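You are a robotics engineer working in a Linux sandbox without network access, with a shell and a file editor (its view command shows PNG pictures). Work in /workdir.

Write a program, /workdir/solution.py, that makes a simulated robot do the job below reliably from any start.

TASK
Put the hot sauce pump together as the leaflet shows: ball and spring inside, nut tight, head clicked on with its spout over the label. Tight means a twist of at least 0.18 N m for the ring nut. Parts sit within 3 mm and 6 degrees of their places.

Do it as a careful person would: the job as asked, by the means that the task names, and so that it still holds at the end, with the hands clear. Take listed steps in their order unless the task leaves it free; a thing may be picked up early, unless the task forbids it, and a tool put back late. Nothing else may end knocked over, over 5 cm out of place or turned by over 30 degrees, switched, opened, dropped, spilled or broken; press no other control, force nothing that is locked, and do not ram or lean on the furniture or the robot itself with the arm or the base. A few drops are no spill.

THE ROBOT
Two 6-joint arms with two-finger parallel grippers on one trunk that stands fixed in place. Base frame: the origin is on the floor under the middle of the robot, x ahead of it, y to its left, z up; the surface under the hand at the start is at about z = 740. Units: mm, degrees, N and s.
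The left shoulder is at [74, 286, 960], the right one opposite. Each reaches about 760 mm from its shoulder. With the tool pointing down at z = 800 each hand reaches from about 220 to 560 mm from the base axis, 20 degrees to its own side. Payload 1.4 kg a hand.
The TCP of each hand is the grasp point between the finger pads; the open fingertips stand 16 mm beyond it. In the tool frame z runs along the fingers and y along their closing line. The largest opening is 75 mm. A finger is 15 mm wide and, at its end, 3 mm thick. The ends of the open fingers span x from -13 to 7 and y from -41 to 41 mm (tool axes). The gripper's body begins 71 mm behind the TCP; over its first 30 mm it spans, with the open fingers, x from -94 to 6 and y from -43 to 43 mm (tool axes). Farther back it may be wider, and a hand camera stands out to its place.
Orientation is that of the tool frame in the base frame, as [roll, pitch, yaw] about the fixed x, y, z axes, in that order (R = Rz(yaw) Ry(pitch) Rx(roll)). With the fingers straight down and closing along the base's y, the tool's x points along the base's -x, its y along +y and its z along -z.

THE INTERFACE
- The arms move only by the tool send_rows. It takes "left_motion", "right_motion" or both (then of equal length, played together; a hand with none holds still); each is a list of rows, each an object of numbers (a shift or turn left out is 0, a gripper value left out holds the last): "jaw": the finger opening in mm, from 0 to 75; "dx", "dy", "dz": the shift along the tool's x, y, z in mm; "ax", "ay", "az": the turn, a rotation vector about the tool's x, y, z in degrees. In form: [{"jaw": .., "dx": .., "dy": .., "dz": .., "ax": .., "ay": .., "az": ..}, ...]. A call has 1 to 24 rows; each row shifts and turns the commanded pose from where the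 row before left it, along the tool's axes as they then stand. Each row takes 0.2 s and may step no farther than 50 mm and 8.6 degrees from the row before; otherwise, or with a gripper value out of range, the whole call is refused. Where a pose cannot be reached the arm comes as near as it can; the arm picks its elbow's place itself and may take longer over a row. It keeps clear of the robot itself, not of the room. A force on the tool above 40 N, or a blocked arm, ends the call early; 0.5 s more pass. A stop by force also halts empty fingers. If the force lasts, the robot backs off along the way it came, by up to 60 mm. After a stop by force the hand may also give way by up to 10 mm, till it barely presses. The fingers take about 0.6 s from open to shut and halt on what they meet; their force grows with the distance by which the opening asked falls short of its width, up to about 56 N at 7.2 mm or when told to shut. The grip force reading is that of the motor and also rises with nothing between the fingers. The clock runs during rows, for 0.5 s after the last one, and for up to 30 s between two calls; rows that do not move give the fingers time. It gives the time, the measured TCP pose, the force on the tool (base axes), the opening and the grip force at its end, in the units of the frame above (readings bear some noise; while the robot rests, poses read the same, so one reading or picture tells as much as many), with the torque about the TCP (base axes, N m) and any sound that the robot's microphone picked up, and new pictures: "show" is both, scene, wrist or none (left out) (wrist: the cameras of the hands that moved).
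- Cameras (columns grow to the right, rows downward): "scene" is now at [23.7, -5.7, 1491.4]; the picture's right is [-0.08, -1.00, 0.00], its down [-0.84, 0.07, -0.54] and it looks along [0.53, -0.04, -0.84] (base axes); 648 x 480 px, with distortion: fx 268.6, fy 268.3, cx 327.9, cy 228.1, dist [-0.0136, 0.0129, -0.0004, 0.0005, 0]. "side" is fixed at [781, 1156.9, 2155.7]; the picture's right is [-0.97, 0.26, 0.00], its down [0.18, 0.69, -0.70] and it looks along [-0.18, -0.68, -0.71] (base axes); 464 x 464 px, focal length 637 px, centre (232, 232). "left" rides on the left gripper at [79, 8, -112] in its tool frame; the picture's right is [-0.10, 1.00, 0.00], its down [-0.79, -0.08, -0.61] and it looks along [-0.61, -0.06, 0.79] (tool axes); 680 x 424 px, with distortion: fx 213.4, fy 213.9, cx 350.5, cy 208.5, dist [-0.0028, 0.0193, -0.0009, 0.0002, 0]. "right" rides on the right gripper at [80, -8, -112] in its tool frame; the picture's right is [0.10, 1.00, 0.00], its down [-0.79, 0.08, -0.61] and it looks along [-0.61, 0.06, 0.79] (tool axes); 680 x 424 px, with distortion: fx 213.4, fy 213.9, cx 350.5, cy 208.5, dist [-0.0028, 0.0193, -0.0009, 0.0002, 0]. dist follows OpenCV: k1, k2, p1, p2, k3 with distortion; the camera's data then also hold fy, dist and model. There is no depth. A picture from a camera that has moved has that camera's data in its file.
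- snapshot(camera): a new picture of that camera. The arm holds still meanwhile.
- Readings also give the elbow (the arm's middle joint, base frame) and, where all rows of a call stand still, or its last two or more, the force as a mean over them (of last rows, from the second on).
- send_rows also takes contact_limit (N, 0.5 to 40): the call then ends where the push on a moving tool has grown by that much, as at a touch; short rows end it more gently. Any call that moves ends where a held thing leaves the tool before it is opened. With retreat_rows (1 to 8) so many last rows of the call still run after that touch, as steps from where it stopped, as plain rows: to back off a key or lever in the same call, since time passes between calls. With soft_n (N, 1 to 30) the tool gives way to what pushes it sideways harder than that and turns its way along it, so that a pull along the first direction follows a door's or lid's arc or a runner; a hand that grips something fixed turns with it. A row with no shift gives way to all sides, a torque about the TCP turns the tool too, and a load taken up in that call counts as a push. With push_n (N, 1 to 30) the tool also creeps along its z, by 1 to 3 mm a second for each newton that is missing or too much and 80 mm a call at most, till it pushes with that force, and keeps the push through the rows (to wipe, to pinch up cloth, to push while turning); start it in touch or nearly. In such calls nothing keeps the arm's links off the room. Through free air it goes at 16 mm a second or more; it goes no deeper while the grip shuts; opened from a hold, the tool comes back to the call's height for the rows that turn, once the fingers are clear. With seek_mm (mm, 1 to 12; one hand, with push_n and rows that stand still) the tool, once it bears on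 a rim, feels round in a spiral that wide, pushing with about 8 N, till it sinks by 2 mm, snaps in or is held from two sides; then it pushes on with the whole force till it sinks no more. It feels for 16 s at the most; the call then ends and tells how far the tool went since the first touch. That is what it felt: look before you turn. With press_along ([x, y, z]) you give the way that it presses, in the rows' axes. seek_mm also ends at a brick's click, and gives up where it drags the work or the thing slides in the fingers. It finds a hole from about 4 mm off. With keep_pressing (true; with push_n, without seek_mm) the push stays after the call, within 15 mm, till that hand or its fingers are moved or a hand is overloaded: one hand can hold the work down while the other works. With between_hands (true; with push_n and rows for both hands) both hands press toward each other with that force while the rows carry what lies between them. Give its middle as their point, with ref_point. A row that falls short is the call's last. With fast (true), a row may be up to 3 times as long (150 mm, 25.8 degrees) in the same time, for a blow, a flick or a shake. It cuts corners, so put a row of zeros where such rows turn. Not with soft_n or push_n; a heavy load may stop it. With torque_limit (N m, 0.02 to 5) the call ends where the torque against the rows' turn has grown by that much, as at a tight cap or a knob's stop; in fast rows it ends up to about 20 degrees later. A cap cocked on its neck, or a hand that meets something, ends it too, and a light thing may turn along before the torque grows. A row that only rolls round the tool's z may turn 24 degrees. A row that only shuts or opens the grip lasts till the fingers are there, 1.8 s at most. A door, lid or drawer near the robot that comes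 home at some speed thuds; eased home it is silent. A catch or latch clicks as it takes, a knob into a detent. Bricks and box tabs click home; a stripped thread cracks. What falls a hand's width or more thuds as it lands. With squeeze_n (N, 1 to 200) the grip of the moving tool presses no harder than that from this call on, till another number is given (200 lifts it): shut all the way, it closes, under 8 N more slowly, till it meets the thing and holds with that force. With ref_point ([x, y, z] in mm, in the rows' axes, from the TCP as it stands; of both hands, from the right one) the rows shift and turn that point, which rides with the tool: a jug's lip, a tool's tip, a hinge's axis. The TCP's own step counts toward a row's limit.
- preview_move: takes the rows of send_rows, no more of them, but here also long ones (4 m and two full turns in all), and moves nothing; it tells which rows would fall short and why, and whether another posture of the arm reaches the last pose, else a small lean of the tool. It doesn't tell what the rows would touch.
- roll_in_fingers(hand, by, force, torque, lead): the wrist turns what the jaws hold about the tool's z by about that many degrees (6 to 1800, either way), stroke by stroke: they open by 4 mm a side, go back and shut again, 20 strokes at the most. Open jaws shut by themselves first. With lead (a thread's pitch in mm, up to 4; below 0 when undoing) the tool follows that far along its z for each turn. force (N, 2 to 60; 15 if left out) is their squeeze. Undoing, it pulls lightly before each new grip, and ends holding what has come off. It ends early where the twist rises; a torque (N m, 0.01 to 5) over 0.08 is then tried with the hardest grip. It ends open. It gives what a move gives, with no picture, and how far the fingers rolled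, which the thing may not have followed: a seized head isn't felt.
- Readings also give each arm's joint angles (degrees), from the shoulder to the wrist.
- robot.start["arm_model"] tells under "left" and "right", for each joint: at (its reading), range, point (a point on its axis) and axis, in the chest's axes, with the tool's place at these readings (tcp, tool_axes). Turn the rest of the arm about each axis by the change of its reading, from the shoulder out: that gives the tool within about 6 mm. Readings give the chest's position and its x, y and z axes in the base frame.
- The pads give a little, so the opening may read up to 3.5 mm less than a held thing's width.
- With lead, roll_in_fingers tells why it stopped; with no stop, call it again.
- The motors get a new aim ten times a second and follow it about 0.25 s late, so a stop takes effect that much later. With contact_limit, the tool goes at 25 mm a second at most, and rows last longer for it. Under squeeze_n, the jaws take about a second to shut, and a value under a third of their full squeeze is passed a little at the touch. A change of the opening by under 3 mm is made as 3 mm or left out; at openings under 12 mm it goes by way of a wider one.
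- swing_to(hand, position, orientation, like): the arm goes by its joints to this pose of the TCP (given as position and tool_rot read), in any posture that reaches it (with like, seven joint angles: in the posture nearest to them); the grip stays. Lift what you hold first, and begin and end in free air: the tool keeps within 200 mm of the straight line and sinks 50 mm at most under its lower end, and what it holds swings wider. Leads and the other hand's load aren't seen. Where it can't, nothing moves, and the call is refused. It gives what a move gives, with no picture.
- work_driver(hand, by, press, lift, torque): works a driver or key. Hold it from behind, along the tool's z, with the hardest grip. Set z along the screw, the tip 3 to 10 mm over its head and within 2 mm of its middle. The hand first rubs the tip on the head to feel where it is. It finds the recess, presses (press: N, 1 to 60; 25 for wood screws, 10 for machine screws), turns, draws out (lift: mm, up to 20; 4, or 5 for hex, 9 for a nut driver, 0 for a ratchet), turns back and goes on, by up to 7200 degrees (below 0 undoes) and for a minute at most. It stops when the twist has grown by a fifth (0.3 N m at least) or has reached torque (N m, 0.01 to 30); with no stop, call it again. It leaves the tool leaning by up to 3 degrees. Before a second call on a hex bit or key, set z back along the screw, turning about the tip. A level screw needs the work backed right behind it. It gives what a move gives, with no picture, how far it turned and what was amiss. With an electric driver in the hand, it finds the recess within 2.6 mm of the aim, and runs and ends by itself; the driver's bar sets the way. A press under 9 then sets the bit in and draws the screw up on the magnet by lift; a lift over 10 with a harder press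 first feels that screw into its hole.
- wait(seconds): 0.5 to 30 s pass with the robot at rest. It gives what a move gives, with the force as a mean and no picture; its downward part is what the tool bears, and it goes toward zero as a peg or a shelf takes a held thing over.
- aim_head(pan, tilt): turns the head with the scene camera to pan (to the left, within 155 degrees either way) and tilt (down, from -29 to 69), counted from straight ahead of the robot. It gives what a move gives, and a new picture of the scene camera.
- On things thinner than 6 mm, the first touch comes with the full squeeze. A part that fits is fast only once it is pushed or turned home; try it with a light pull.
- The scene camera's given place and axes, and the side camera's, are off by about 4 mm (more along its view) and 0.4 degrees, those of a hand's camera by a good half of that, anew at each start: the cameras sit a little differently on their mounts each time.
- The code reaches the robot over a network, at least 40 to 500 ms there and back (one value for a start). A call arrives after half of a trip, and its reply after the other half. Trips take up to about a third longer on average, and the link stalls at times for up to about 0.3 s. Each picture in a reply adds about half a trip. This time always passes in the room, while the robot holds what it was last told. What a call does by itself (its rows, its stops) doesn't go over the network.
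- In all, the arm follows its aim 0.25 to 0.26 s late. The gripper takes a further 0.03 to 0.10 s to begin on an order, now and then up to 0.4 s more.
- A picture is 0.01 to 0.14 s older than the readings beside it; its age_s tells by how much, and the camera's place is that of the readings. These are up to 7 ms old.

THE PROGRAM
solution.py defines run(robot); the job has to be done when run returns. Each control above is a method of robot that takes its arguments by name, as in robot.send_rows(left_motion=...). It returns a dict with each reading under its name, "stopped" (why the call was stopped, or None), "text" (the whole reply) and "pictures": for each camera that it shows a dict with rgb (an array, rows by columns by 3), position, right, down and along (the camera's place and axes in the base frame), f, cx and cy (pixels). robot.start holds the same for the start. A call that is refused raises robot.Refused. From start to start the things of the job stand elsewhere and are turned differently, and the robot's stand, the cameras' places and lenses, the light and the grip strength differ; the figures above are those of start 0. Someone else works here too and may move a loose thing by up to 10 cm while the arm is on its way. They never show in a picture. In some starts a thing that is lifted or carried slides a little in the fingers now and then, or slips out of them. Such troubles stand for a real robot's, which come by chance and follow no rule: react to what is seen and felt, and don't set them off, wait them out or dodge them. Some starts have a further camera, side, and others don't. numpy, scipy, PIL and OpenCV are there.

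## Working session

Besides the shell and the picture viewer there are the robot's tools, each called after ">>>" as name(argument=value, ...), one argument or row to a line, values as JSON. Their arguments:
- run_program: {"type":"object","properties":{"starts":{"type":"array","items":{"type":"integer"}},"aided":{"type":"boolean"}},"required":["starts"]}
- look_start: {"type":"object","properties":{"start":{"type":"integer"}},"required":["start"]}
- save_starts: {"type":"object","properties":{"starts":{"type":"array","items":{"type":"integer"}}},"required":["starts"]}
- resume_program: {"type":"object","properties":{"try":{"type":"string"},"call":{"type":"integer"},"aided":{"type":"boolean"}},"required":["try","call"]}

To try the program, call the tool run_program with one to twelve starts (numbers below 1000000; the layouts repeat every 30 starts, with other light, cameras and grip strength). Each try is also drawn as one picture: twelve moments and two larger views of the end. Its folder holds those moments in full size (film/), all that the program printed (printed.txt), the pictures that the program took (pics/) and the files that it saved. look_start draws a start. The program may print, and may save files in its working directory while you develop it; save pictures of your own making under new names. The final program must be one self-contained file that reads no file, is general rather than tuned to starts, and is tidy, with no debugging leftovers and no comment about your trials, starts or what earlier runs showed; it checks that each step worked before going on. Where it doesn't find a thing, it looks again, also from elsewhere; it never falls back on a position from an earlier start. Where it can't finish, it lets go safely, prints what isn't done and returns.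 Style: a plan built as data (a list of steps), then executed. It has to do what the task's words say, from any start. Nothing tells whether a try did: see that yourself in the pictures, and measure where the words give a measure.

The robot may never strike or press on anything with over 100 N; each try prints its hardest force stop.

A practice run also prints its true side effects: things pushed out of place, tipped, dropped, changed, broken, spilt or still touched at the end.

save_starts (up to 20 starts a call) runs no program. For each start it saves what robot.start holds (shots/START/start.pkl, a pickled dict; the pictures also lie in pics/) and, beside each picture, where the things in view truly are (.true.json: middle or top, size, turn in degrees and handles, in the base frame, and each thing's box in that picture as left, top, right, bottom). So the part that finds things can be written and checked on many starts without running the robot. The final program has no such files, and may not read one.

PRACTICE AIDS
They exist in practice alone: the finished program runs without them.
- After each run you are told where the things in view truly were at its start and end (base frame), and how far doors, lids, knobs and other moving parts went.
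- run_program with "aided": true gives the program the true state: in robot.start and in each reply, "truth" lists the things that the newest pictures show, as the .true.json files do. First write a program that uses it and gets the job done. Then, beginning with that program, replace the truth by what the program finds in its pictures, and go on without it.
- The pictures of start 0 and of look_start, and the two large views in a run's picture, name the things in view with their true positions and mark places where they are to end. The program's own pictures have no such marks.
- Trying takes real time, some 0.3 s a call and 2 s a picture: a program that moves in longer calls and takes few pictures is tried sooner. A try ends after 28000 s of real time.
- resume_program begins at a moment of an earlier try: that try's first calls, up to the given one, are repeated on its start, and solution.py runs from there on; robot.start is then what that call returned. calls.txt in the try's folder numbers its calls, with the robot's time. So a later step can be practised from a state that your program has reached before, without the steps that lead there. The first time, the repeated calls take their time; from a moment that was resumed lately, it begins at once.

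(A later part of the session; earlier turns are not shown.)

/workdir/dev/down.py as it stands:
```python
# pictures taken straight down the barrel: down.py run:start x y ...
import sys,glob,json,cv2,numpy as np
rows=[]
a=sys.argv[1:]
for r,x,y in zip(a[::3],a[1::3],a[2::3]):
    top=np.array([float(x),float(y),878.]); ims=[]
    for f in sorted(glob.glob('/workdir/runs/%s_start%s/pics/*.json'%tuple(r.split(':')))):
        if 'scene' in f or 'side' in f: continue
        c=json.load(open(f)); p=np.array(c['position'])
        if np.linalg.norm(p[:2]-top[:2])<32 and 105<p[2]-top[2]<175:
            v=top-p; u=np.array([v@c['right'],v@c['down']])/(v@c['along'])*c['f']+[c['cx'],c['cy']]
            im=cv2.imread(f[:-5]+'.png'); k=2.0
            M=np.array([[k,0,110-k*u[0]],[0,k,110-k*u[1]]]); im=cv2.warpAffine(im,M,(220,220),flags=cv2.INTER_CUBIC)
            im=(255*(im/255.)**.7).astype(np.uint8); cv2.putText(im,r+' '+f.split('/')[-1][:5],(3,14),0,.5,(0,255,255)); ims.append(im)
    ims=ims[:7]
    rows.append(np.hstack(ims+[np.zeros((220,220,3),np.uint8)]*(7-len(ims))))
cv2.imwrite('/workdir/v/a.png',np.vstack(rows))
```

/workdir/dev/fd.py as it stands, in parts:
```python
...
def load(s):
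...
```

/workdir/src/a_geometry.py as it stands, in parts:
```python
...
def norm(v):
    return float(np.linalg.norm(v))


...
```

```bash
cd /workdir && python dev/down.py 053:3014 308 -67 053:3017 286 65 053:3019 309 -38 053:3022 280 -84 053:3023 315 21 053:3027 325 -61; python -c "
import cv2; im=cv2.imread('v/a.png'); cv2.imwrite('v/down053.png',im[:,:880])"; md5sum solution.py runs/05[23]*/solution.py | cut -c1-8 | uniq -c; for d in runs/05[23]_*; do echo $d $(grep -c roll_in_fingers $d/calls.txt); done; sed -n 480,900p solution.py
```

```text
     13 f3e754b9
runs/052_start3000 2
runs/052_start3001 2
runs/052_start3002 2
runs/052_start3005 2
runs/052_start3008 2
runs/052_start3011 2
runs/053_start3014 2
runs/053_start3017 2
runs/053_start3019 2
runs/053_start3022 2
runs/053_start3023 2
runs/053_start3027 2
    return np.array(spheres, float)


def arm_spheres(hand, joints, spheres):
    """Centres, for any array of postures, and radii of the given tool-frame spheres and of those along the arm."""
    chain = joint_frames(hand, joints)
    place, axes = chain[-1]
    on_tool = place[..., None, :] + (spheres[:, :3] + TCP_OFFSET) @ np.swapaxes(axes, -1, -2)
    on_forearm = [chain[3][0] + share * (chain[2][0] - chain[3][0]) for share in (0, 0.25, 0.5, 0.75, 1)]
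    wrist_motor = chain[4][0] - 68 * chain[3][1][..., 0]
    centres = np.concatenate([on_tool, np.stack(on_forearm + [wrist_motor], -2)], -2)
    return centres, np.r_[spheres[:, 3], np.full(len(on_forearm), 55.0), 42.0]


# --------------------------------------------------------------------------- the things of the job
# Each thing's frame has its origin at the middle of its foot and z up along its axis.


@dataclass
class Pinch:
    height: float               # where on the thing's axis the pads take it
    width: float
    depth: float                # how far behind the fingertips that point lies
    floor: float = 1.0          # the fingertips stay above this height
    squeeze: float = 30.0
    out: float = 0.0            # how far along the spout that point lies instead
    endwise: bool = False       # the pads take it by its ends
    bulges: tuple = ()          # the heights of wider sections, on which the fingers must not close
    gape: float = 1.0           # the share of the usual room that the open fingers leave round it

    def point(self):
        return self.height * Z - self.out * Y


@dataclass
class Stance:
    """A way to put a thing on a level surface."""
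    levels: tuple               # the heights at which it is looked for then, the lowest first
    pinches: tuple = ()
    tilt: float = 0.0           # about its x
    height: float = 0.0         # of its foot's middle
    topples: bool = False       # let go in this stance, it falls upright
    handicap: float = 0.0       # the score that its fits lose by faint inner edges


@dataclass
class Kind:
    shape: Shape
    height: float
    radius: float
    cue: str                    # what makes it stand out from the table
    stances: list               # upright first, then each one a regrip farther from that
    symmetry: float = 0.0       # the turn about z that maps it onto itself; 0: any
    plate: float = 0.0          # the height of a flat top on which other things may stand

    @property
    def pinch(self):
        return next(iter(self.stances[0].pinches), None)


def tube(start, end, radius):
    start, end = np.array(start, float), np.array(end, float)
    return Round(radius, 0, norm(end - start), rims="", at=frame(start, swing_onto(Z, end - start)))


def socket(x, y, radius, top):
    return Round(radius, 14, top, radius - 3, rims="high", at=frame((x, y, 0)))


JAR, LID, BARREL, BALL, SPRING, PLUNGER, NUT, COLLAR, HEAD, BOARD, LEAFLET = (
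    "jar", "lid", "barrel", "ball", "spring", "plunger", "nut", "collar", "head", "board", "leaflet")
KINDS = {
    LID: Kind(Shape([Block(56, 76, 8, 12, creases=False), Round(21, 12, 30, 17.1)], DARK), 30, 94, "dark",
              [Stance((11,), [Pinch(22, 42, 7, floor=13.5, squeeze=200)])], symmetry=180, plate=12),
    BOARD: Kind(Shape([Block(80, 65, 0, 14), socket(-45, 35.5, 15, 44), socket(45, 35.5, 17, 26),
                       socket(-45, -35.5, 16.5, 26)], BLUE), 44, 103, "blue", [Stance((13,))], symmetry=360, plate=14),
    JAR: Kind(Shape([Pot(55, 75, 0, 113)], BRIGHT), 113, 93, "texture",
              [Stance((112,), [Pinch(102, 4, 8, squeeze=200)])], symmetry=180),
    LEAFLET: Kind(Shape([Block(210, 25, 0, 306, at=frame(axes=turn(-30 * X)) @ frame(25 * Y)),
                         Block(225, 120, 0, 5, at=frame(115 * Y))]), 265, 290, "white", [Stance((8,))], symmetry=360),
    NUT: Kind(Shape([Round(25.2, 0, 20.5, 21.5, mouths="low"), Round(22, 17, 20.5, 8.05, "", "high")], DARK), 21, 25, "dark",
              [Stance((18,), [Pinch(11, 50, 7, floor=2, squeeze=45)]),
               Stance((25,), [Pinch(10, 50, 7, floor=2, squeeze=45), Pinch(10.2, 20.5, -4, endwise=True)], 90, 25.2),
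               Stance((18,), [Pinch(8, 50, 7, floor=-9, squeeze=45)], 180, 20.5, handicap=0.09)]),
    HEAD: Kind(Shape([Turned(((0, 0), (16.05, 0), (16, 13), (18.85, 20.2), (18.8, 26.4), (12, 28.3), (0, 29))),
                      Round(10, 0, 10, 7.3, "", "low"), tube((0, -19, 19), (0, -86, 19), 5.9),
                      tube((0, -98.25, 12), (0, -98.25, 0), 5.9)], RED), 29, 105, "red",
               [Stance((21,), [Pinch(22, 38, 10, squeeze=200)]),
                Stance((), (), -55, 14, topples=True),
                Stance((9,), [Pinch(13, 11.8, 7, floor=-9, squeeze=45, out=95), Pinch(6, 32, 6, floor=-9)], 177, 29)],
               symmetry=360),
    COLLAR: Kind(Shape([Round(12, 0, 14, 8.3)], RED), 14, 12, "red",
                 [Stance((9,), [Pinch(7, 24, 5.5, floor=0)]),
                  Stance((10,), [Pinch(7, 24, 5, floor=0), Pinch(7, 14, 4, endwise=True)], 90, 12)]),
    BARREL: Kind(Shape([Turned(((0, -2.5), (9.2, -2.5), (11.8, 2), (11.8, 21.5), (16.4, 28), (16.4, 30))),
                        Round(16.4, 30, 101.5, 14.3, rims=""), Round(19.8, 101.5, 104, 14.3)]), 104, 20, "pale",
                 [Stance((10, 102.5, 102.5), [Pinch(102.7, 39.6, 8, squeeze=40)]),
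                  Stance((13,), [Pinch(height, 32.4, 8, bulges=(103,)) for height in (58, 76, 38)], 87.3, 14.9)]),
    PLUNGER: Kind(Shape([Round(13.2, 0, 15.4), Round(6.85, 15.4, 81, rims="high")]), 81, 13, "pale",
                  [Stance((10, 45, 76), [Pinch(66, 13.8, 10, squeeze=40)]),
                   Stance((11,), [Pinch(height, 13.8, 5, squeeze=40, bulges=(2, 15)) for height in (48, 68, 30)],
                          94.5, 13.3)]),
    SPRING: Kind(Shape([Round(11.7, 1.2, 38.9)], WIRY), 40, 11.5, "texture",
                 [Stance((8, 32), [Pinch(31, 23, 9)]),
                  Stance((10,), [Pinch(22, 23, 7), Pinch(33, 23, 7), Pinch(20, 39, 5, squeeze=8, endwise=True)], 90, 11.5)]),
    BALL: Kind(Shape([Sphere(7, frame((0, 0, 7)))], WIRY), 14, 7, "glint",
               [Stance((7,), [Pinch(7, 14, 4.5, floor=-1, squeeze=20)])]),
}
BULKY = (LID, BOARD, JAR, LEAFLET)
RIM = np.array([(x, y, 119) for x in np.linspace(-55, 55, 5) for y in np.linspace(-75, 75, 7) if abs(x) > 50 or abs(y) > 70])
LABEL = np.array([(x, -75, z) for x in np.linspace(-36, 36, 9) for z in (55, 62, 71, 78)], float)


# --------------------------------------------------------------------------- fitting shapes to pictures

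EDGE_NOISE = 0.45       # px
OUTLINE_BIAS = 0.25     # px by which blur may swell or shrink a whole outline
WIRY_BIAS = 2.0         # the same for an outline of texture
FARFETCHED = 6.0        # standard deviations from the expected pose beyond which a fit is not believed


def sampled(image, pixels):
    """The image's values at any array of pixel places."""
    places = np.asarray(pixels, np.float32).reshape(-1, 2)
    rows = np.zeros((len(places) // 512 + 1, 512, 2), np.float32)
    rows.reshape(-1, 2)[:len(places)] = places
    values = cv2.remap(image, rows, None, cv2.INTER_LINEAR).reshape((-1,) + image.shape[2:])
    return values[:len(places)].reshape(np.shape(pixels)[:-1] + image.shape[2:])


def step_up(value, threshold, softness):
    return np.clip(0.5 + (value - threshold) / (2 * softness), 0, 1)


def disc(size):
    return cv2.getStructuringElement(cv2.MORPH_ELLIPSE, (size, size))


class View:
    """One picture of a hand's camera. Points are given in the camera's frame."""

    def __init__(self, picture):
        self.focal = np.array([picture["f"], picture.get("fy", picture["f"])], float)
        self.centre = np.array([picture["cx"], picture["cy"]], float)
        self.lens = np.array(picture.get("dist", np.zeros(5)), float)
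        self.colour = cv2.GaussianBlur(picture["rgb"].astype(np.float32), (0, 0), 0.7)
        self.slope = np.dstack([cv2.Sobel(self.colour, -1, *order, ksize=1) / 2 for order in ((1, 0), (0, 1))])
        self.busy = np.sqrt(2 * (self.slope ** 2).mean(2))
        self.knee = max(2.2, 2.5 * float(np.median(self.busy)))
        self.free = np.ones(self.busy.shape, np.uint8)

    def texture(self, contrast):
        """Near 1 in and between edges of this contrast that lie close together, near 0 on smooth or blue surfaces."""
        not_blue = cv2.dilate(step_up(self.colour[..., 0] / (self.colour[..., 2] + 1), 0.78, 0.08), np.ones((3, 3)))
        edgy = not_blue * self.busy ** 2 / (self.busy ** 2 + (contrast * self.knee) ** 2)
        closed = cv2.morphologyEx(edgy, cv2.MORPH_CLOSE, disc(7))
        return cv2.GaussianBlur(closed, (0, 0), 0.8)

    @cached_property
    def wiry(self):
        return self.texture(2.5)

    def pixels(self, points):
        p = points[..., :2] / np.maximum(points[..., 2:], 1.0)
        x, y = p[..., :1], p[..., 1:]
        k1, k2, p1, p2, k3 = self.lens
        r = np.minimum(x * x + y * y, 5.0)
        skew = np.concatenate([2 * p1 * x * y + p2 * (r + 2 * x * x), p1 * (r + 2 * y * y) + 2 * p2 * x * y], -1)
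        return (p * (1 + r * (k1 + r * (k2 + r * k3))) + skew) * self.focal + self.centre

    def cover(self, hulls):
        """Leave out the parts of the picture that show these convex pieces."""
        for hull in hulls:
            cv2.fillConvexPoly(self.free, cv2.convexHull(np.round(self.pixels(hull)).astype(np.int32)), 0)
        self.free = cv2.erode(self.free, np.ones((5, 5), np.uint8))

    def shows(self, points):
        pixels = np.round(self.pixels(points)).astype(int)
        inside = (points[..., 2] > 20) & (pixels >= 4).all(-1) & (pixels < np.array(self.free.shape[::-1]) - 4).all(-1)
        inside &= np.linalg.norm(points[..., :2], axis=-1) < 2 * points[..., 2]
        pixels[~inside] = 0
        return inside & (self.free[pixels[..., 1], pixels[..., 0]] > 0)

    def strength(self, pixels, normals, outline, tint):
        """How much of an edge lies across each normal, at each of the places given for it (edge, place, 2)."""
        if tint is WIRY:
            inner, outer = (sampled(self.wiry, pixels + beyond * normals) for beyond in (0.3, 2.3))
            return 8 * self.knee * np.maximum(inner - outer, 0)
        dx, dy = sampled(self.slope[..., :3], pixels), sampled(self.slope[..., 3:], pixels)
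        nx, ny = normals[..., :1], normals[..., 1:]
        across, along = dx * nx + dy * ny, dy * nx - dx * ny
        value = np.sqrt((across ** 2).mean(-1)) - 0.7 * np.sqrt((along ** 2).mean(-1))
        return np.where(outline & (across @ np.array(tint, np.float32) > 0), 0, np.maximum(value, 0))


@dataclass
class Edges:
    """A shape's edge points that a view should show."""
    points: np.ndarray
    pixels: np.ndarray
    normals: np.ndarray
    outline: np.ndarray
    share: float


def edges_in(view, shape, pose, blockers=(), spacing=2.5):
    eye = inverse(pose)[:3, 3]
    points, tangents, outward, outline = shape.edges(eye, max(1.0, spacing * norm(eye) / view.focal[0]))
    facing = shape.depth(eye, points + 0.15 * outward + 0.3 * unit(eye - points)) < 0.05
    points, tangents, outward, outline = points[facing], tangents[facing], outward[facing], outline[facing]
    outline = outline > (shape.depth(eye, eye + 3 * (points + 0.7 * outward - eye)) > 0.05)
    if shape.tint is WIRY:
        points, tangents, outward, outline = points[outline], tangents[outline], outward[outline], outline[outline]
    ahead = carry(pose, points)
    seen = view.shows(ahead)
    for other, back in blockers:
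        if seen.any():
            seen[seen] = other.depth(back[:3, 3], carry(back, ahead[seen])) < 0.8
    pixels = view.pixels(ahead[seen])
    normals = unit(view.pixels(carry(pose, points[seen] + 0.1 * tangents[seen])) - pixels)[:, ::-1] * (-1, 1)
    side = ((view.pixels(carry(pose, points[seen] + 0.1 * outward[seen])) - pixels) * normals).sum(1)
    return Edges(points[seen], pixels, normals * np.sign(side)[:, None], outline[seen], seen.sum() / max(len(seen), 1))


def nearest_edges(view, edges, tint, reach):
    """For each edge point the offset along its normal to the likeliest edge in the picture, and its weight."""
    offsets = np.arange(-math.ceil(2.5 * reach) - 1, math.ceil(2.5 * reach) + 2.0)
    places = edges.pixels[:, None] + offsets[:, None] * edges.normals[:, None]
    value = view.strength(places, edges.normals[:, None], edges.outline[:, None], tint)
    inner = value[:, 1:-1]
    weight = ((inner >= value[:, :-2]) & (inner > value[:, 2:])) * inner ** 2 / (inner ** 2 + view.knee ** 2)
    i, j = np.arange(len(value)), (weight * np.exp(-0.5 * (offsets[1:-1] / reach) ** 2)).argmax(1)
    a, b, c = value[i, j], value[i, j + 1], value[i, j + 2]
    return offsets[j + 1] + np.clip(0.5 * (a - c) / np.minimum(a - 2 * b + c, -1e-6), -0.5, 0.5), weight[i, j]


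def pixel_rates(view, edges, pose):
    """How far each edge point moves along its normal as the pose is nudged."""
    ahead = carry(pose, edges.points)
    lateral = edges.normals * view.focal / ahead[:, 2:]
    rates = np.c_[lateral, -(lateral * ahead[:, :2]).sum(1) / ahead[:, 2]]
    return np.c_[rates, np.radians(np.cross(ahead - pose[:3, 3], rates))]


@dataclass
class Fit:
    """A shape fitted to a view. For a step s from the expected pose, its misfit is s.weight.s - 2 pull.s."""
    pose: np.ndarray
    score: float = 0.0
    weight: np.ndarray = None
    pull: np.ndarray = None
    edges: Edges = None
    surprise: float = 0.0       # standard deviations from the expected pose


def fit_from(view, shape, pose, expected, spread, blockers, reaches):
    prior = np.zeros((7, 7))
    prior[:6, :6], prior[6, 6] = np.linalg.inv(spread), (WIRY_BIAS if shape.tint is WIRY else OUTLINE_BIAS) ** -2
    bias = 0.0
    for reach in reaches:
        edges = edges_in(view, shape, pose, blockers)
        if len(edges.points) < 6:
            return Fit(pose)
        offsets, strength = nearest_edges(view, edges, shape.tint, reach)
        rates, step = np.c_[pixel_rates(view, edges, pose), edges.outline], np.r_[np.zeros(6), bias]
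        so_far = np.r_[gap(pose, expected), 0.0]
        for _ in range(3):
            weights = strength / (1 + ((rates @ step - offsets) / (0.6 * reach)) ** 2) / EDGE_NOISE ** 2
            weight, pull = rates.T @ (rates * weights[:, None]), rates.T @ (weights * offsets)
            step = np.linalg.solve(weight + prior, pull - prior @ so_far)
        pose, bias = nudged(pose, step[:6]), step[6]
    surprise = math.sqrt(gap(pose, expected) @ prior[:6, :6] @ gap(pose, expected))
    if surprise > FARFETCHED:
        return Fit(expected, edges=edges)
    score = float(np.mean(strength * np.exp(-0.5 * ((rates @ step - offsets) / (0.9 if shape.tint is WIRY else 0.6)) ** 2)))
    pull = pull + weight @ so_far
    through_bias = weight[:6, 6] / (weight[6, 6] + prior[6, 6])
    weight, pull = weight[:6, :6] - np.outer(through_bias, weight[6, :6]), pull[:6] - through_bias * pull[6]
    return Fit(pose, score, weight, pull, edges, surprise)


def likely_shifts(view, shape, pose, spread, blockers):
    """The likeliest nudges of the pose, within its spread, that slide the shape's image onto edges."""
    edges = edges_in(view, shape, pose, blockers, 4.0)
    if len(edges.points) < 5:
        return []
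    middle = carry(pose, edges.points).mean(0)
    rates = pixel_rates(view, Edges(np.tile(edges.points.mean(0), (2, 1)), None, np.eye(2), None, 1), pose)
    scatter = rates @ spread @ rates.T + 0.3 * np.eye(2)
    reach = np.minimum(3.2 * np.sqrt(np.diag(scatter)), 45.0)
    if reach.max() < 3.5:
        return [np.zeros(6)]
    stride = 1.0 if reach.max() < 15 or middle[2] > 12 * np.ptp(edges.points, axis=0).max() else 1.5
    grid = np.stack(np.meshgrid(*[stride * np.arange(-int(r / stride), int(r / stride) + 1) for r in reach]), -1)
    pick = slice(None, None, len(edges.points) // 90 + 1)
    value = view.strength(edges.pixels[pick, None, None] + grid, edges.normals[pick, None, None],
                          edges.outline[pick, None, None], shape.tint)
    value = cv2.GaussianBlur((value / (value + 1.5 * view.knee)).mean(0), (0, 0), 0.9)
    value *= np.exp(-0.02 * np.einsum("...i,ij,...j", grid, np.linalg.inv(scatter), grid))
    peaks = np.argwhere(value == ndimage.maximum_filter(value, 5))
    peaks = sorted(map(tuple, peaks), key=lambda p: -value[p])[:3]
    return [spread @ rates.T @ np.linalg.solve(scatter, grid[p]) for p in peaks if value[p] >= 0.6 * value[peaks[0]]]


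def fit_shape(view, shape, expected, spread, blockers=()):
    """The best fit of a shape whose pose is expected with this covariance."""
    edges = edges_in(view, shape, expected, blockers, 6.0)
    if len(edges.points) < 4:
        return Fit(expected)
    rates = pixel_rates(view, edges, expected)
    doubt = math.sqrt(np.einsum("ij,jk,ik->i", rates, spread, rates).max())
    widest = min(doubt, 0.08 * np.ptp(edges.pixels, axis=0).max())
    reaches = [r for r in (6, 4, 3, 2) if r < 1.5 * widest] + [1.4, 1, 1]
    fits = [fit_from(view, shape, nudged(expected, step), expected, spread, blockers, reaches)
            for step in likely_shifts(view, shape, expected, spread, blockers)]
    return max(fits + [Fit(expected, edges=edges)], key=lambda fit: fit.score)


# --------------------------------------------------------------------------- what is known, as a Kalman filter
# Its state holds each arm's joint errors (lasting offsets, and play that changes with every move),
# each camera's seat on its hand, and each thing's pose on what carries it.

JOINT_OFFSET = np.array([1.0, 1.0, 1.0, 2.2, 2.2, 2.2])
JOINT_PLAY = np.array([0.18, 0.08, 0.08, 0.1, 0.1, 0.12])
CAMERA_SEAT = (2.2, 2.2, 2.2, 0.3, 0.3, 0.3)
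ON_TABLE = (8.0, 8.0, 0.15, 0.1, 0.1, 4.0)
PROPPED = (8.0, 8.0, 6.0, 7.0, 7.0, 4.0)
JOSTLED = np.array([5.0, 5.0, 0.05, 0.05, 0.05, 3.0])
SLID = np.array([2.0, 0.4, 3.0, 1.0, 6.0, 4.0])
GOOD_FIT = 0.36
GLIMPSE = 0.22
CLOSE_RANGE = 220.0     # within this the ball shows a plain outline too
WORK_AREA = np.array([(190.0, -660.0), (860.0, 560.0)])


def camera_of(hand):
    return hand + " camera"


@dataclass
class Node:
    slot: slice
    parent: str = None
    pose: np.ndarray = None


class World:
    def __init__(self):
        names = [camera_of(hand) for hand in HANDS] + list(KINDS)
        self.nodes = {hand: Node(slice(12 * i, 12 * i + 12)) for i, hand in enumerate(HANDS)}
        self.nodes.update({name: Node(slice(24 + 6 * i, 30 + 6 * i)) for i, name in enumerate(names)})
        self.cov = np.diag(np.r_[JOINT_OFFSET, JOINT_PLAY, JOINT_OFFSET, JOINT_PLAY, np.ones(6 * len(names))] ** 2)
        self.joints = {}
        self.error = {hand: np.zeros(12) for hand in HANDS}
        self.table = WORK_AREA      # two opposite corners of the part of it that is table top

    def within_table(self, points):
        """How far inside the table's edges each point lies."""
        return np.minimum(points[..., :2] - self.table[0], self.table[1] - points[..., :2]).min(-1)

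    def known(self):
        return [name for name in KINDS if self.root(name) in HANDS or self.nodes[self.root(name)].pose is not None]

    def standing(self):
        return [name for name in self.known() if self.root(name) not in HANDS]

    def held_by(self, hand):
        return next((name for name in self.known() if self.nodes[name].parent == hand), None)

    def root(self, name):
        parent = self.nodes[name].parent
        return name if parent is None else self.root(parent)

    def posture(self, hand):
        return self.joints[hand] + self.error[hand][:6] + self.error[hand][6:]

    def pose(self, name):
        if name is None:
            return np.eye(4)
        if name in HANDS:
            return tool_pose(name, self.posture(name))
        return self.pose(self.nodes[name].parent) @ self.nodes[name].pose

    def put(self, name, pose, spread, parent=None):
        """Set a pose anew, given in the base frame, with spreads along and about its parent's axes."""
        node = self.nodes[name]
        node.parent, node.pose = parent, inverse(self.pose(parent)) @ pose
        self.cov[node.slot, :] = self.cov[:, node.slot] = 0
        self.loosen(name, spread)

    def loosen(self, name, spread):
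        slot = self.nodes[name].slot
        self.cov[slot, slot] += np.diag(np.square(spread)) if np.ndim(spread) == 1 else spread

    def slacken(self, name, size=1.0):
        """Allow for an arm having bent, or for a thing having slid in the fingers or been jostled where it stands."""
        node = self.nodes[name]
        if name in HANDS:
            self.loosen(name, size * np.r_[np.zeros(6), 2.5 * JOINT_PLAY])
        elif node.parent in HANDS:
            about_tcp = np.eye(6)
            about_tcp[:3, 3:] = np.radians(np.cross(np.eye(3), node.pose[:3, 3] - 8 * Z)).T
            self.loosen(name, about_tcp @ np.diag(np.square(size * SLID)) @ about_tcp.T)
        else:
            self.loosen(name, size * JOSTLED)

    def forget(self, name):
        self.nodes[name].parent = self.nodes[name].pose = None

    def adopt(self, other):
        self.nodes, self.cov, self.error = other.nodes, other.cov, other.error

    def arm_moved(self, hand, joints, shaken=False, drift=0.008):
        travel = np.abs(joints - self.joints.get(hand, joints))
        kept = np.r_[np.ones(6), np.exp(-(travel + 2.0 * shaken) / 0.4)]
        slot = self.nodes[hand].slot
        self.joints[hand] = joints
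        self.error[hand] *= kept
        self.cov[slot, :] *= kept[:, None]
        self.cov[:, slot] *= kept
        play = np.sqrt(JOINT_PLAY ** 2 * (1 - kept[6:] ** 2) + 0.02 ** 2)
```

View /workdir/v/down053.png

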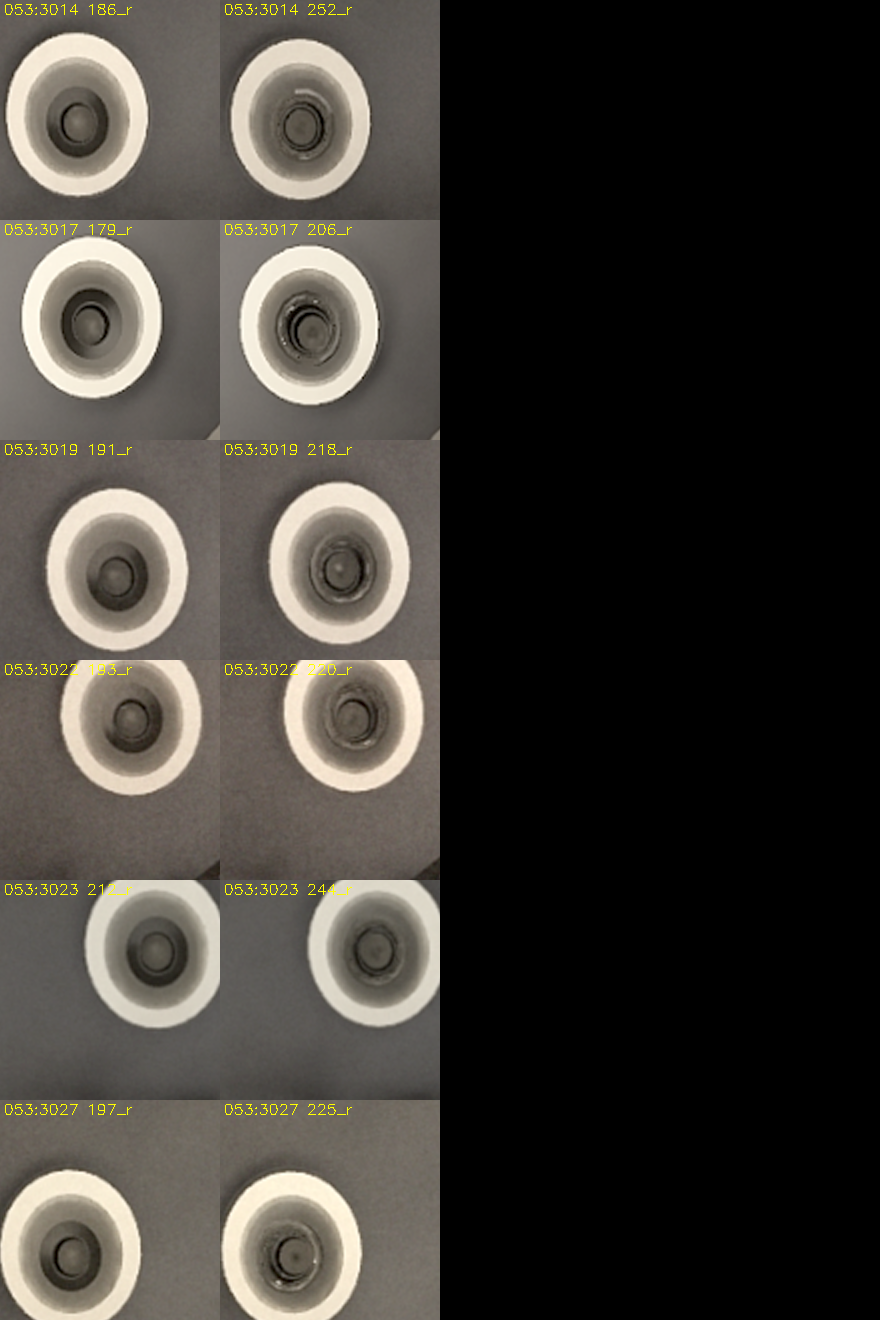

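View /workdir/runs/053_start3022/film.png

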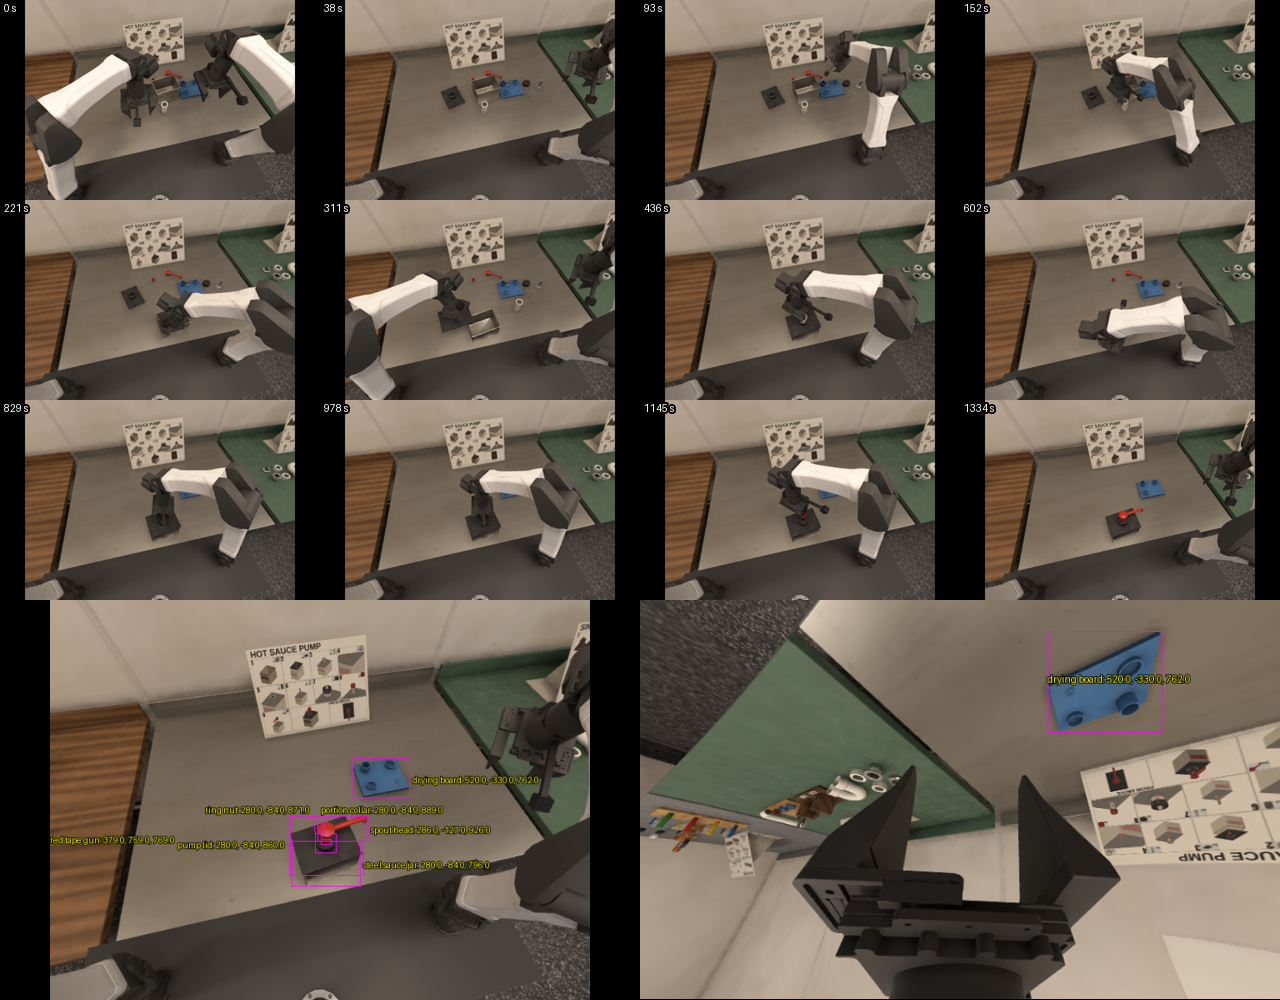

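>>> run_program(
  starts=[3003,3004,3006,3007,3009,3010],
)

```text
start 3003: the program ran to its end; ended at 1450 s after 437 calls; force stops 0; side effects: none; picture: runs/054_start3003/film.png
truly, at the start (base frame, mm): steel sauce jar middle [403.0, -108.0, 796.0], turned -74.0 degrees; pump lid middle [500.0, 93.0, 755.0], turned 85.0 degrees; pump barrel middle [578.0, -446.0, 792.0], turned -28.0 degrees; valve ball middle [405.0, -226.0, 747.0], turned -93.0 degrees; pump spring middle [657.0, -277.0, 760.0], turned -88.0 degrees; pump plunger middle [574.0, -293.0, 794.0], turned -142.0 degrees; portion collar middle [396.0, 183.0, 747.0], turned -89.0 degrees; ring nut middle [366.0, -368.0, 750.0], turned 41.0 degrees; spout head middle [542.0, 258.0, 754.0], turned -180.0 degrees; drying board middle [535.0, -305.0, 762.0], turned -94.0 degrees
truly, at the end (base frame, mm): steel sauce jar middle [315.0, -58.0, 796.0], turned -72.0 degrees; pump lid middle [316.0, -59.0, 860.0], turned 108.0 degrees; portion collar middle [316.0, -59.0, 889.0], turned -128.0 degrees; ring nut middle [316.0, -59.0, 871.0], turned 88.0 degrees; spout head middle [274.0, -72.0, 925.0], turned -72.0 degrees; drying board middle [535.0, -305.0, 762.0], turned -94.0 degrees
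put the lid on the jar: the left arm stopped: stopped in row 8 (left hand): the held thing left the tool; the commanded pose is now the measured one
The pump is together.

start 3004: the program ran to its end; ended at 1417 s after 470 calls; force stops 0; side effects: none; picture: runs/054_start3004/film.png
truly, at the start (base frame, mm): steel sauce jar middle [346.0, -123.0, 796.0], turned 90.0 degrees; pump lid middle [429.0, 75.0, 755.0], turned -80.0 degrees; pump barrel middle [603.0, 16.0, 792.0], turned 9.0 degrees; valve ball middle [354.0, -239.0, 747.0], turned 27.0 degrees; pump spring middle [592.0, -144.0, 760.0], turned 52.0 degrees; pump plunger middle [399.0, -29.0, 780.0], turned 169.0 degrees; portion collar middle [506.0, -52.0, 747.0], turned -179.0 degrees; ring nut middle [423.0, -511.0, 750.0], turned 74.0 degrees; spout head middle [583.0, 296.0, 754.0], turned 8.0 degrees; drying board middle [470.0, -280.0, 762.0], turned -90.0 degrees; red tape gun middle [329.0, 809.0, 769.0], turned 10.0 degrees
truly, at the end (base frame, mm): steel sauce jar middle [346.0, -123.0, 796.0], turned 90.0 degrees; pump lid middle [346.0, -123.0, 860.0], turned -91.0 degrees; pump barrel middle [346.0, -124.0, 826.0], turned -87.0 degrees; pump spring middle [345.0, -125.0, 825.0], turned -52.0 degrees; pump plunger middle [346.0, -124.0, 885.0], turned 143.0 degrees; portion collar middle [345.0, -123.0, 889.0], turned -96.0 degrees; ring nut middle [346.0, -123.0, 871.0], turned 104.0 degrees; spout head middle [388.0, -125.0, 926.0], turned 89.0 degrees; drying board middle [470.0, -280.0, 762.0], turned -90.0 degrees
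put the lid on the jar: the right arm stopped: stopped in row 5 (right hand): the held thing left the tool; the commanded pose is now the measured one
put the spring into the barrel: the spring is not where it was
put the spring into the barrel: the right arm stopped: stopped in row 7 (right hand): the held thing left the tool; the commanded pose is now the measured one
The pump is together.

start 3006: the program ran to its end; ended at 1171 s after 384 calls; force stops 0; side effects: none; picture: runs/054_start3006/film.png
truly, at the start (base frame, mm): steel sauce jar middle [538.0, -7.0, 796.0], turned -92.0 degrees; pump lid middle [581.0, 166.0, 755.0], turned -156.0 degrees; pump barrel middle [429.0, -224.0, 792.0], turned 179.0 degrees; valve ball middle [553.0, -314.0, 747.0], turned 143.0 degrees; pump spring middle [511.0, -274.0, 760.0], turned -25.0 degrees; pump plunger middle [405.0, -86.0, 780.0], turned 8.0 degrees; portion collar middle [573.0, 351.0, 747.0], turned -71.0 degrees; ring nut middle [637.0, -176.0, 750.0], turned -169.0 degrees; spout head middle [498.0, 352.0, 754.0], turned 173.0 degrees; drying board middle [520.0, -180.0, 762.0], turned -90.0 degrees
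truly, at the end (base frame, mm): steel sauce jar middle [304.0, -13.0, 796.0], turned -94.0 degrees; pump lid middle [304.0, -13.0, 860.0], turned 86.0 degrees; pump barrel middle [303.0, -13.0, 826.0], turned -152.0 degrees; pump spring middle [302.0, -14.0, 825.0], turned 19.0 degrees; portion collar middle [304.0, -13.0, 889.0], turned -123.0 degrees; ring nut middle [304.0, -13.0, 871.0], turned -134.0 degrees; spout head middle [261.0, -9.0, 926.0], turned -95.0 degrees
The pump is together.

start 3007: the program ran to its end; ended at 1644 s after 527 calls; force stops 0; side effects: none; picture: runs/054_start3007/film.png
truly, at the start (base frame, mm): steel sauce jar middle [633.0, -53.0, 796.0], turned -175.0 degrees; pump lid middle [704.0, 198.0, 755.0], turned 98.0 degrees; pump barrel middle [406.0, -117.0, 792.0], turned -60.0 degrees; valve ball middle [433.0, -51.0, 747.0], turned -170.0 degrees; pump spring middle [520.0, -505.0, 760.0], turned -70.0 degrees; pump plunger middle [448.0, -349.0, 780.0], turned -141.0 degrees; portion collar middle [453.0, 198.0, 747.0], turned -36.0 degrees; ring nut middle [652.0, -505.0, 750.0], turned 9.0 degrees; spout head middle [544.0, 154.0, 754.0], turned 17.0 degrees; drying board middle [488.0, -212.0, 762.0], turned -92.0 degrees
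truly, at the end (base frame, mm): steel sauce jar middle [329.0, 47.0, 796.0], turned 170.0 degrees; pump lid middle [327.0, 48.0, 864.0], turned -12.0 degrees; pump barrel middle [325.0, 49.0, 830.0], turned -36.0 degrees; pump spring middle [325.0, 50.0, 829.0], turned -23.0 degrees; pump plunger middle [329.0, 48.0, 890.0], turned -90.0 degrees; portion collar middle [330.0, 48.0, 893.0], turned -62.0 degrees; ring nut middle [328.0, 48.0, 876.0], turned 69.0 degrees; spout head middle [341.0, 90.0, 930.0], turned 168.0 degrees; drying board middle [488.0, -212.0, 762.0], turned -92.0 degrees
The pump is together.

start 3009: the program ran to its end; ended at 1256 s after 400 calls; force stops 0; side effects: none; picture: runs/054_start3009/film.png
truly, at the start (base frame, mm): steel sauce jar middle [505.0, -163.0, 796.0], turned -100.0 degrees; pump lid middle [411.0, 2.0, 755.0], turned -81.0 degrees; pump barrel middle [360.0, -136.0, 792.0], turned 30.0 degrees; valve ball middle [436.0, -538.0, 747.0], turned -11.0 degrees; pump spring middle [337.0, -259.0, 760.0], turned -141.0 degrees; pump plunger middle [566.0, -375.0, 780.0], turned 18.0 degrees; portion collar middle [386.0, -103.0, 747.0], turned 105.0 degrees; ring nut middle [469.0, -484.0, 750.0], turned -170.0 degrees; spout head middle [614.0, 141.0, 754.0], turned 77.0 degrees; drying board middle [470.0, -330.0, 762.0], turned -90.0 degrees; pump leaflet middle [719.0, -160.0, 873.0], turned -88.0 degrees
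truly, at the end (base frame, mm): steel sauce jar middle [297.0, 61.0, 796.0], turned -98.0 degrees; pump lid middle [297.0, 61.0, 860.0], turned -99.0 degrees; pump barrel middle [297.0, 60.0, 826.0], turned 54.0 degrees; pump spring middle [297.0, 59.0, 825.0], turned -95.0 degrees; pump plunger middle [297.0, 61.0, 885.0], turned 75.0 degrees; portion collar middle [297.0, 61.0, 889.0], turned 129.0 degrees; ring nut middle [297.0, 61.0, 871.0], turned -88.0 degrees; spout head middle [255.0, 67.0, 925.0], turned -98.0 degrees; drying board middle [470.0, -330.0, 762.0], turned -90.0 degrees; red tape gun middle [329.0, 759.0, 769.0], turned 10.0 degrees
The pump is together.

start 3010: the program ran to its end; ended at 1439 s after 448 calls; force stops 0; side effects: none; picture: runs/054_start3010/film.png
truly, at the start (base frame, mm): steel sauce jar middle [554.0, -85.0, 796.0], turned -168.0 degrees; pump lid middle [431.0, 203.0, 755.0], turned -14.0 degrees; pump barrel middle [406.0, -483.0, 792.0], turned -72.0 degrees; valve ball middle [568.0, -345.0, 747.0], turned 65.0 degrees; pump spring middle [339.0, -31.0, 760.0], turned -33.0 degrees; pump plunger middle [399.0, -147.0, 751.0], turned 130.0 degrees; portion collar middle [416.0, -28.0, 747.0], turned 170.0 degrees; ring nut middle [246.0, -229.0, 750.0], turned -72.0 degrees; spout head middle [604.0, 109.0, 754.0], turned 70.0 degrees; drying board middle [467.0, -291.0, 762.0], turned -87.0 degrees
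truly, at the end (base frame, mm): steel sauce jar middle [309.0, -69.0, 796.0], turned -170.0 degrees; pump lid middle [309.0, -69.0, 860.0], turned -171.0 degrees; pump spring middle [309.0, -71.0, 825.0], turned -44.0 degrees; pump plunger middle [308.0, -70.0, 885.0], turned -95.0 degrees; portion collar middle [308.0, -70.0, 889.0], turned -124.0 degrees; ring nut middle [309.0, -69.0, 871.0], turned 140.0 degrees; spout head middle [302.0, -28.0, 926.0], turned -171.0 degrees; drying board middle [467.0, -291.0, 762.0], turned -87.0 degrees
The pump is together.
```

View /workdir/runs/054_start3007/film.png

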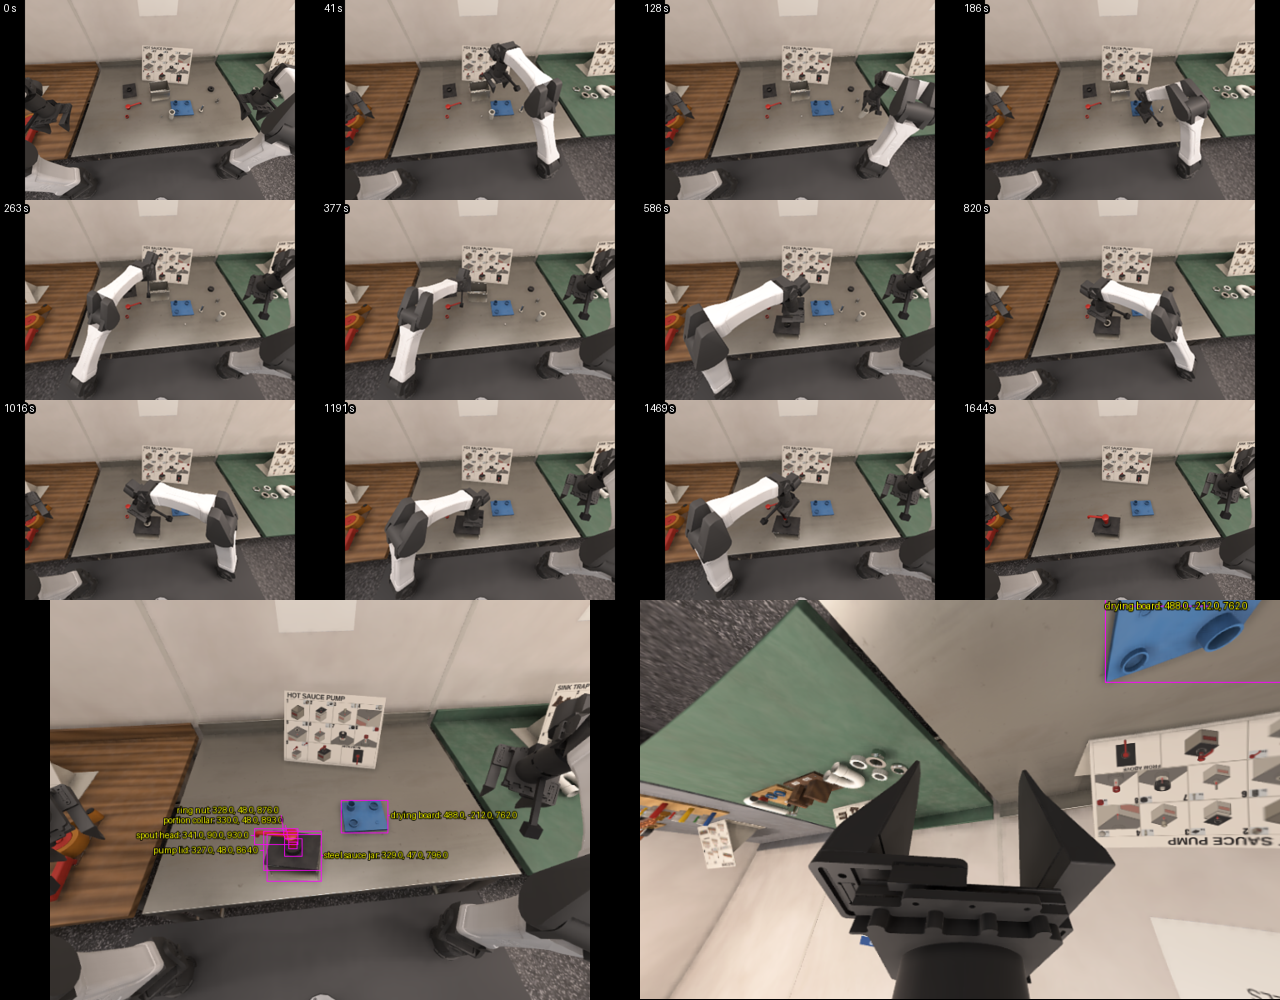

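```bash
cd /workdir && cat dev/pv.py; python - <<'EOF'
import glob,json,numpy as np
for f in sorted(glob.glob('runs/054_start3007/pics/*.json')):
    c=json.load(open(f)); p=np.array(c['position'])
    if np.linalg.norm(p[:2]-(329,47))<200 and 'scene' not in f: print(f.split('/')[-1][:5],p.round().astype(int).tolist(),end='; ')
EOF
```

```text
import sys,glob,cv2,numpy as np
d='/workdir/runs/%s_start%s/pics/'%tuple(sys.argv[1].split(':')); cols=int(sys.argv[2]); sc=float(sys.argv[3]); ims=[]
for n in sys.argv[4:]:
    f=sorted(glob.glob(d+'%03d_*.png'%int(n)))[0]; i=cv2.resize((255*(cv2.imread(f)[::-1,::-1]/255.)**.8).astype(np.uint8),None,fx=sc,fy=sc,interpolation=cv2.INTER_AREA); cv2.putText(i,f.split('/')[-1][:5],(3,16),0,.6,(0,255,255),2); ims.append(i)
while len(ims)%cols: ims.append(np.zeros_like(ims[0]))
cv2.imwrite('/workdir/v/a.png',np.vstack([np.hstack(ims[i:i+cols]) for i in range(0,len(ims),cols)]))
013_l [378, 206, 1092]; 016_l [330, 103, 1098]; 018_l [182, 63, 1087]; 027_r [329, -102, 1102]; 029_r [182, -62, 1088]; 064_r [373, -101, 911]; 065_r [371, -101, 883]; 066_r [373, -98, 865]; 068_r [373, -99, 866]; 072_r [372, -100, 896]; 089_l [467, 22, 942]; 092_l [455, 23, 867]; 093_l [476, 24, 856]; 094_l [495, 25, 845]; 103_l [459, 38, 863]; 105_l [445, 37, 860]; 106_l [450, 47, 956]; 111_l [457, 33, 980]; 113_l [451, 36, 901]; 114_l [470, 36, 881]; 115_l [488, 36, 872]; 124_l [457, 56, 895]; 129_l [462, 42, 980]; 131_l [450, 52, 896]; 132_l [470, 52, 884]; 134_l [488, 51, 872]; 141_l [456, 63, 894]; 146_l [455, 49, 979]; 148_l [453, 60, 902]; 149_l [471, 60, 883]; 151_l [489, 58, 870]; 159_l [458, 80, 893]; 186_r [255, -81, 907]; 224_l [450, 169, 1012]; 227_l [423, 69, 1011]; 228_l [386, 111, 1013]; 230_l [385, 106, 996]; 231_l [384, 108, 994]; 232_l [386, 107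, 986]; 235_l [385, 108, 1024]; 237_l [314, 177, 1000]; 238_l [344, 126, 1076]; 255_r [139, -14, 1084]; 256_r [273, -46, 1089]; 257_r [270, -44, 1064]; 258_r [271, -45, 1067]; 259_r [271, -46, 1056]; 260_r [271, -46, 1043]; 261_r [272, -46, 1032]; 262_r [271, -46, 1019]; 264_r [272, -46, 1002]; 265_r [272, -46, 982]; 268_r [262, -60, 1019]; 282_r [349, -95, 1016]; 283_r [281, -32, 1017]; 284_r [282, -32, 997]; 287_r [279, -41, 1038]; 291_r [321, 64, 1025]; 306_r [150, -4, 1034]; 307_r [279, -35, 1039]; 308_r [279, -33, 1016]; 309_r [279, -34, 1017]; 310_r [279, -35, 1016]; 311_r [280, -34, 1017]; 312_r [280, -35, 1006]; 313_r [281, -35, 998]; 316_r [276, -41, 1038]; 320_r [321, 64, 1027]; 336_r [255, 1, 1051]; 337_r [270, -48, 1057]; 338_r [270, -46, 1035]; 339_r [270, -46, 1036]; 340_r [271, -47, 1024]; 341_r [271, -47, 1013]; 342_r [271, -47, 1002]; 345_r [262, -59, 1040]; 381_r [256, -3, 1048]; 382_r [270, -50, 1053]; 383_r [270, -48, 1031]; 385_r [271, -49, 1016]; 386_r [271, -48, 1002]; 387_r [271, -48, 983]; 388_r [270, -47, 970]; 391_r [262, -61, 1008]; 397_l [282, 111, 1048]; 398_l [280, 111, 1003]; 401_l [250, 36, 1006]; 402_l [250, 36, 1004]; 403_l [251, 35, 1006]; 411_l [249, 34, 1005]; 419_l [249, 35, 1003]; 421_l [250, 35, 1005]; 429_l [249, 35, 1003]; 437_l [250, 35, 1003]; 446_l [250, 34, 1002]; 454_l [250, 34, 1000]; 462_l [249, 35, 1000]; 471_l [248, 42, 997]; 472_l [248, 41, 997]; 480_l [260, 88, 997]; 481_l [260, 89, 996]; 486_l [261, 89, 995]; 490_l [279, 110, 995]; 491_l [280, 110, 1035]; 492_l [271, 118, 1048]; 493_l [286, 118, 1084]; 494_l [278, 113, 996]; 495_l [278, 113, 1037]; 496_l [277, 115, 994]; 497_l [278, 114, 1038]; 501_l [355, 238, 898]; 502_l [358, 237, 875]; 504_l [362, 236, 855]; 507_l [360, 237, 887]; 510_l [299, 163, 1066]; 511_l [265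, 126, 1068]; 512_l [266, 123, 1048]; 513_l [263, 124, 1049]; 514_l [262, 125, 1044]; 516_l [262, 124, 1070]; 519_l [297, 160, 1069]; 522_l [136, 88, 1071]; 523_l [275, 125, 1072]; 524_l [271, 124, 1051]; 525_l [271, 124, 1052]; 526_l [270, 124, 1054]; 528_l [269, 124, 1054]; 529_l [270, 125, 1046]; 532_l [266, 126, 1004]; 534_l [270, 124, 1040]; 535_l [269, 124, 1024]; 536_l [268, 124, 1011]; 537_l [269, 124, 1006]; 540_l [263, 129, 1047]; 555_l [284, -16, 1102]; 556_l [283, -18, 1102]; 557_l [283, -19, 1080]; 558_l [283, -19, 1079]; 559_l [283, -19, 1082]; 560_l [284, -18, 1082]; 561_l [282, -19, 1078]; 564_l [283, -16, 1073]; 565_l [284, -20, 1072]; 574_l [283, -19, 1109]; 580_r [175, 74, 1049]; 584_r [262, -54, 1065]; 
```

```bash
cd /workdir && python dev/pv.py 054:3007 3 0.8 231 232 235 237 238 255 306 397 493 522 580 584; ls runs/054_start3007/film; sed -n 1,600p runs/054_start3007/calls.txt | grep -v send_rows
```

```text
00_0s.png
01_41s.png
02_128s.png
03_186s.png
04_263s.png
05_377s.png
06_586s.png
07_820s.png
08_1016s.png
09_1191s.png
10_1469s.png
11_1644s.png
1 0.8 s swing_to
4 6.2 s swing_to
5 7.1 s swing_to
8 12.5 s swing_to
16 34.0 s swing_to
29 101.7 s swing_to
37 127.5 s swing_to
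46 153.6 s swing_to
55 183.5 s swing_to
64 207.5 s swing_to
66 213.8 s swing_to
84 262.8 s swing_to
100 303.2 s swing_to
115 341.7 s swing_to
131 385.4 s swing_to
133 391.1 s swing_to
155 454.9 s swing_to
157 460.8 s swing_to
167 492.0 s swing_to
176 515.4 s swing_to
185 542.6 s swing_to
188 549.1 s swing_to
202 594.1 s swing_to
204 597.4 s swing_to
213 625.3 s swing_to
229 683.4 s swing_to
238 712.6 s swing_to
246 738.2 s swing_to
251 752.0 s swing_to
260 780.0 s swing_to
273 826.6 s swing_to
278 840.3 s swing_to
288 874.9 s swing_to
302 920.8 s swing_to
312 950.6 s swing_to
321 972.2 s swing_to
331 1004.3 s swing_to
344 1049.9 s swing_to
346 1055.8 s swing_to
358 1094.3 s swing_to
366 1118.1 s swing_to
375 1146.9 s swing_to
383 1170.5 s swing_to
391 1194.6 s swing_to
399 1218.5 s swing_to
407 1242.0 s swing_to
415 1266.3 s swing_to
424 1293.9 s swing_to
428 1321.5 s roll_in_fingers
430 1323.8 s swing_to
432 1344.0 s roll_in_fingers
434 1346.3 s swing_to
445 1386.3 s swing_to
453 1410.2 s swing_to
462 1440.4 s swing_to
465 1447.2 s swing_to
474 1486.4 s swing_to
486 1522.1 s swing_to
496 1553.5 s swing_to
505 1589.7 s swing_to
519 1621.1 s swing_to
521 1627.7 s swing_to
524 1634.4 s swing_to
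527 1643.4 s swing_to
```

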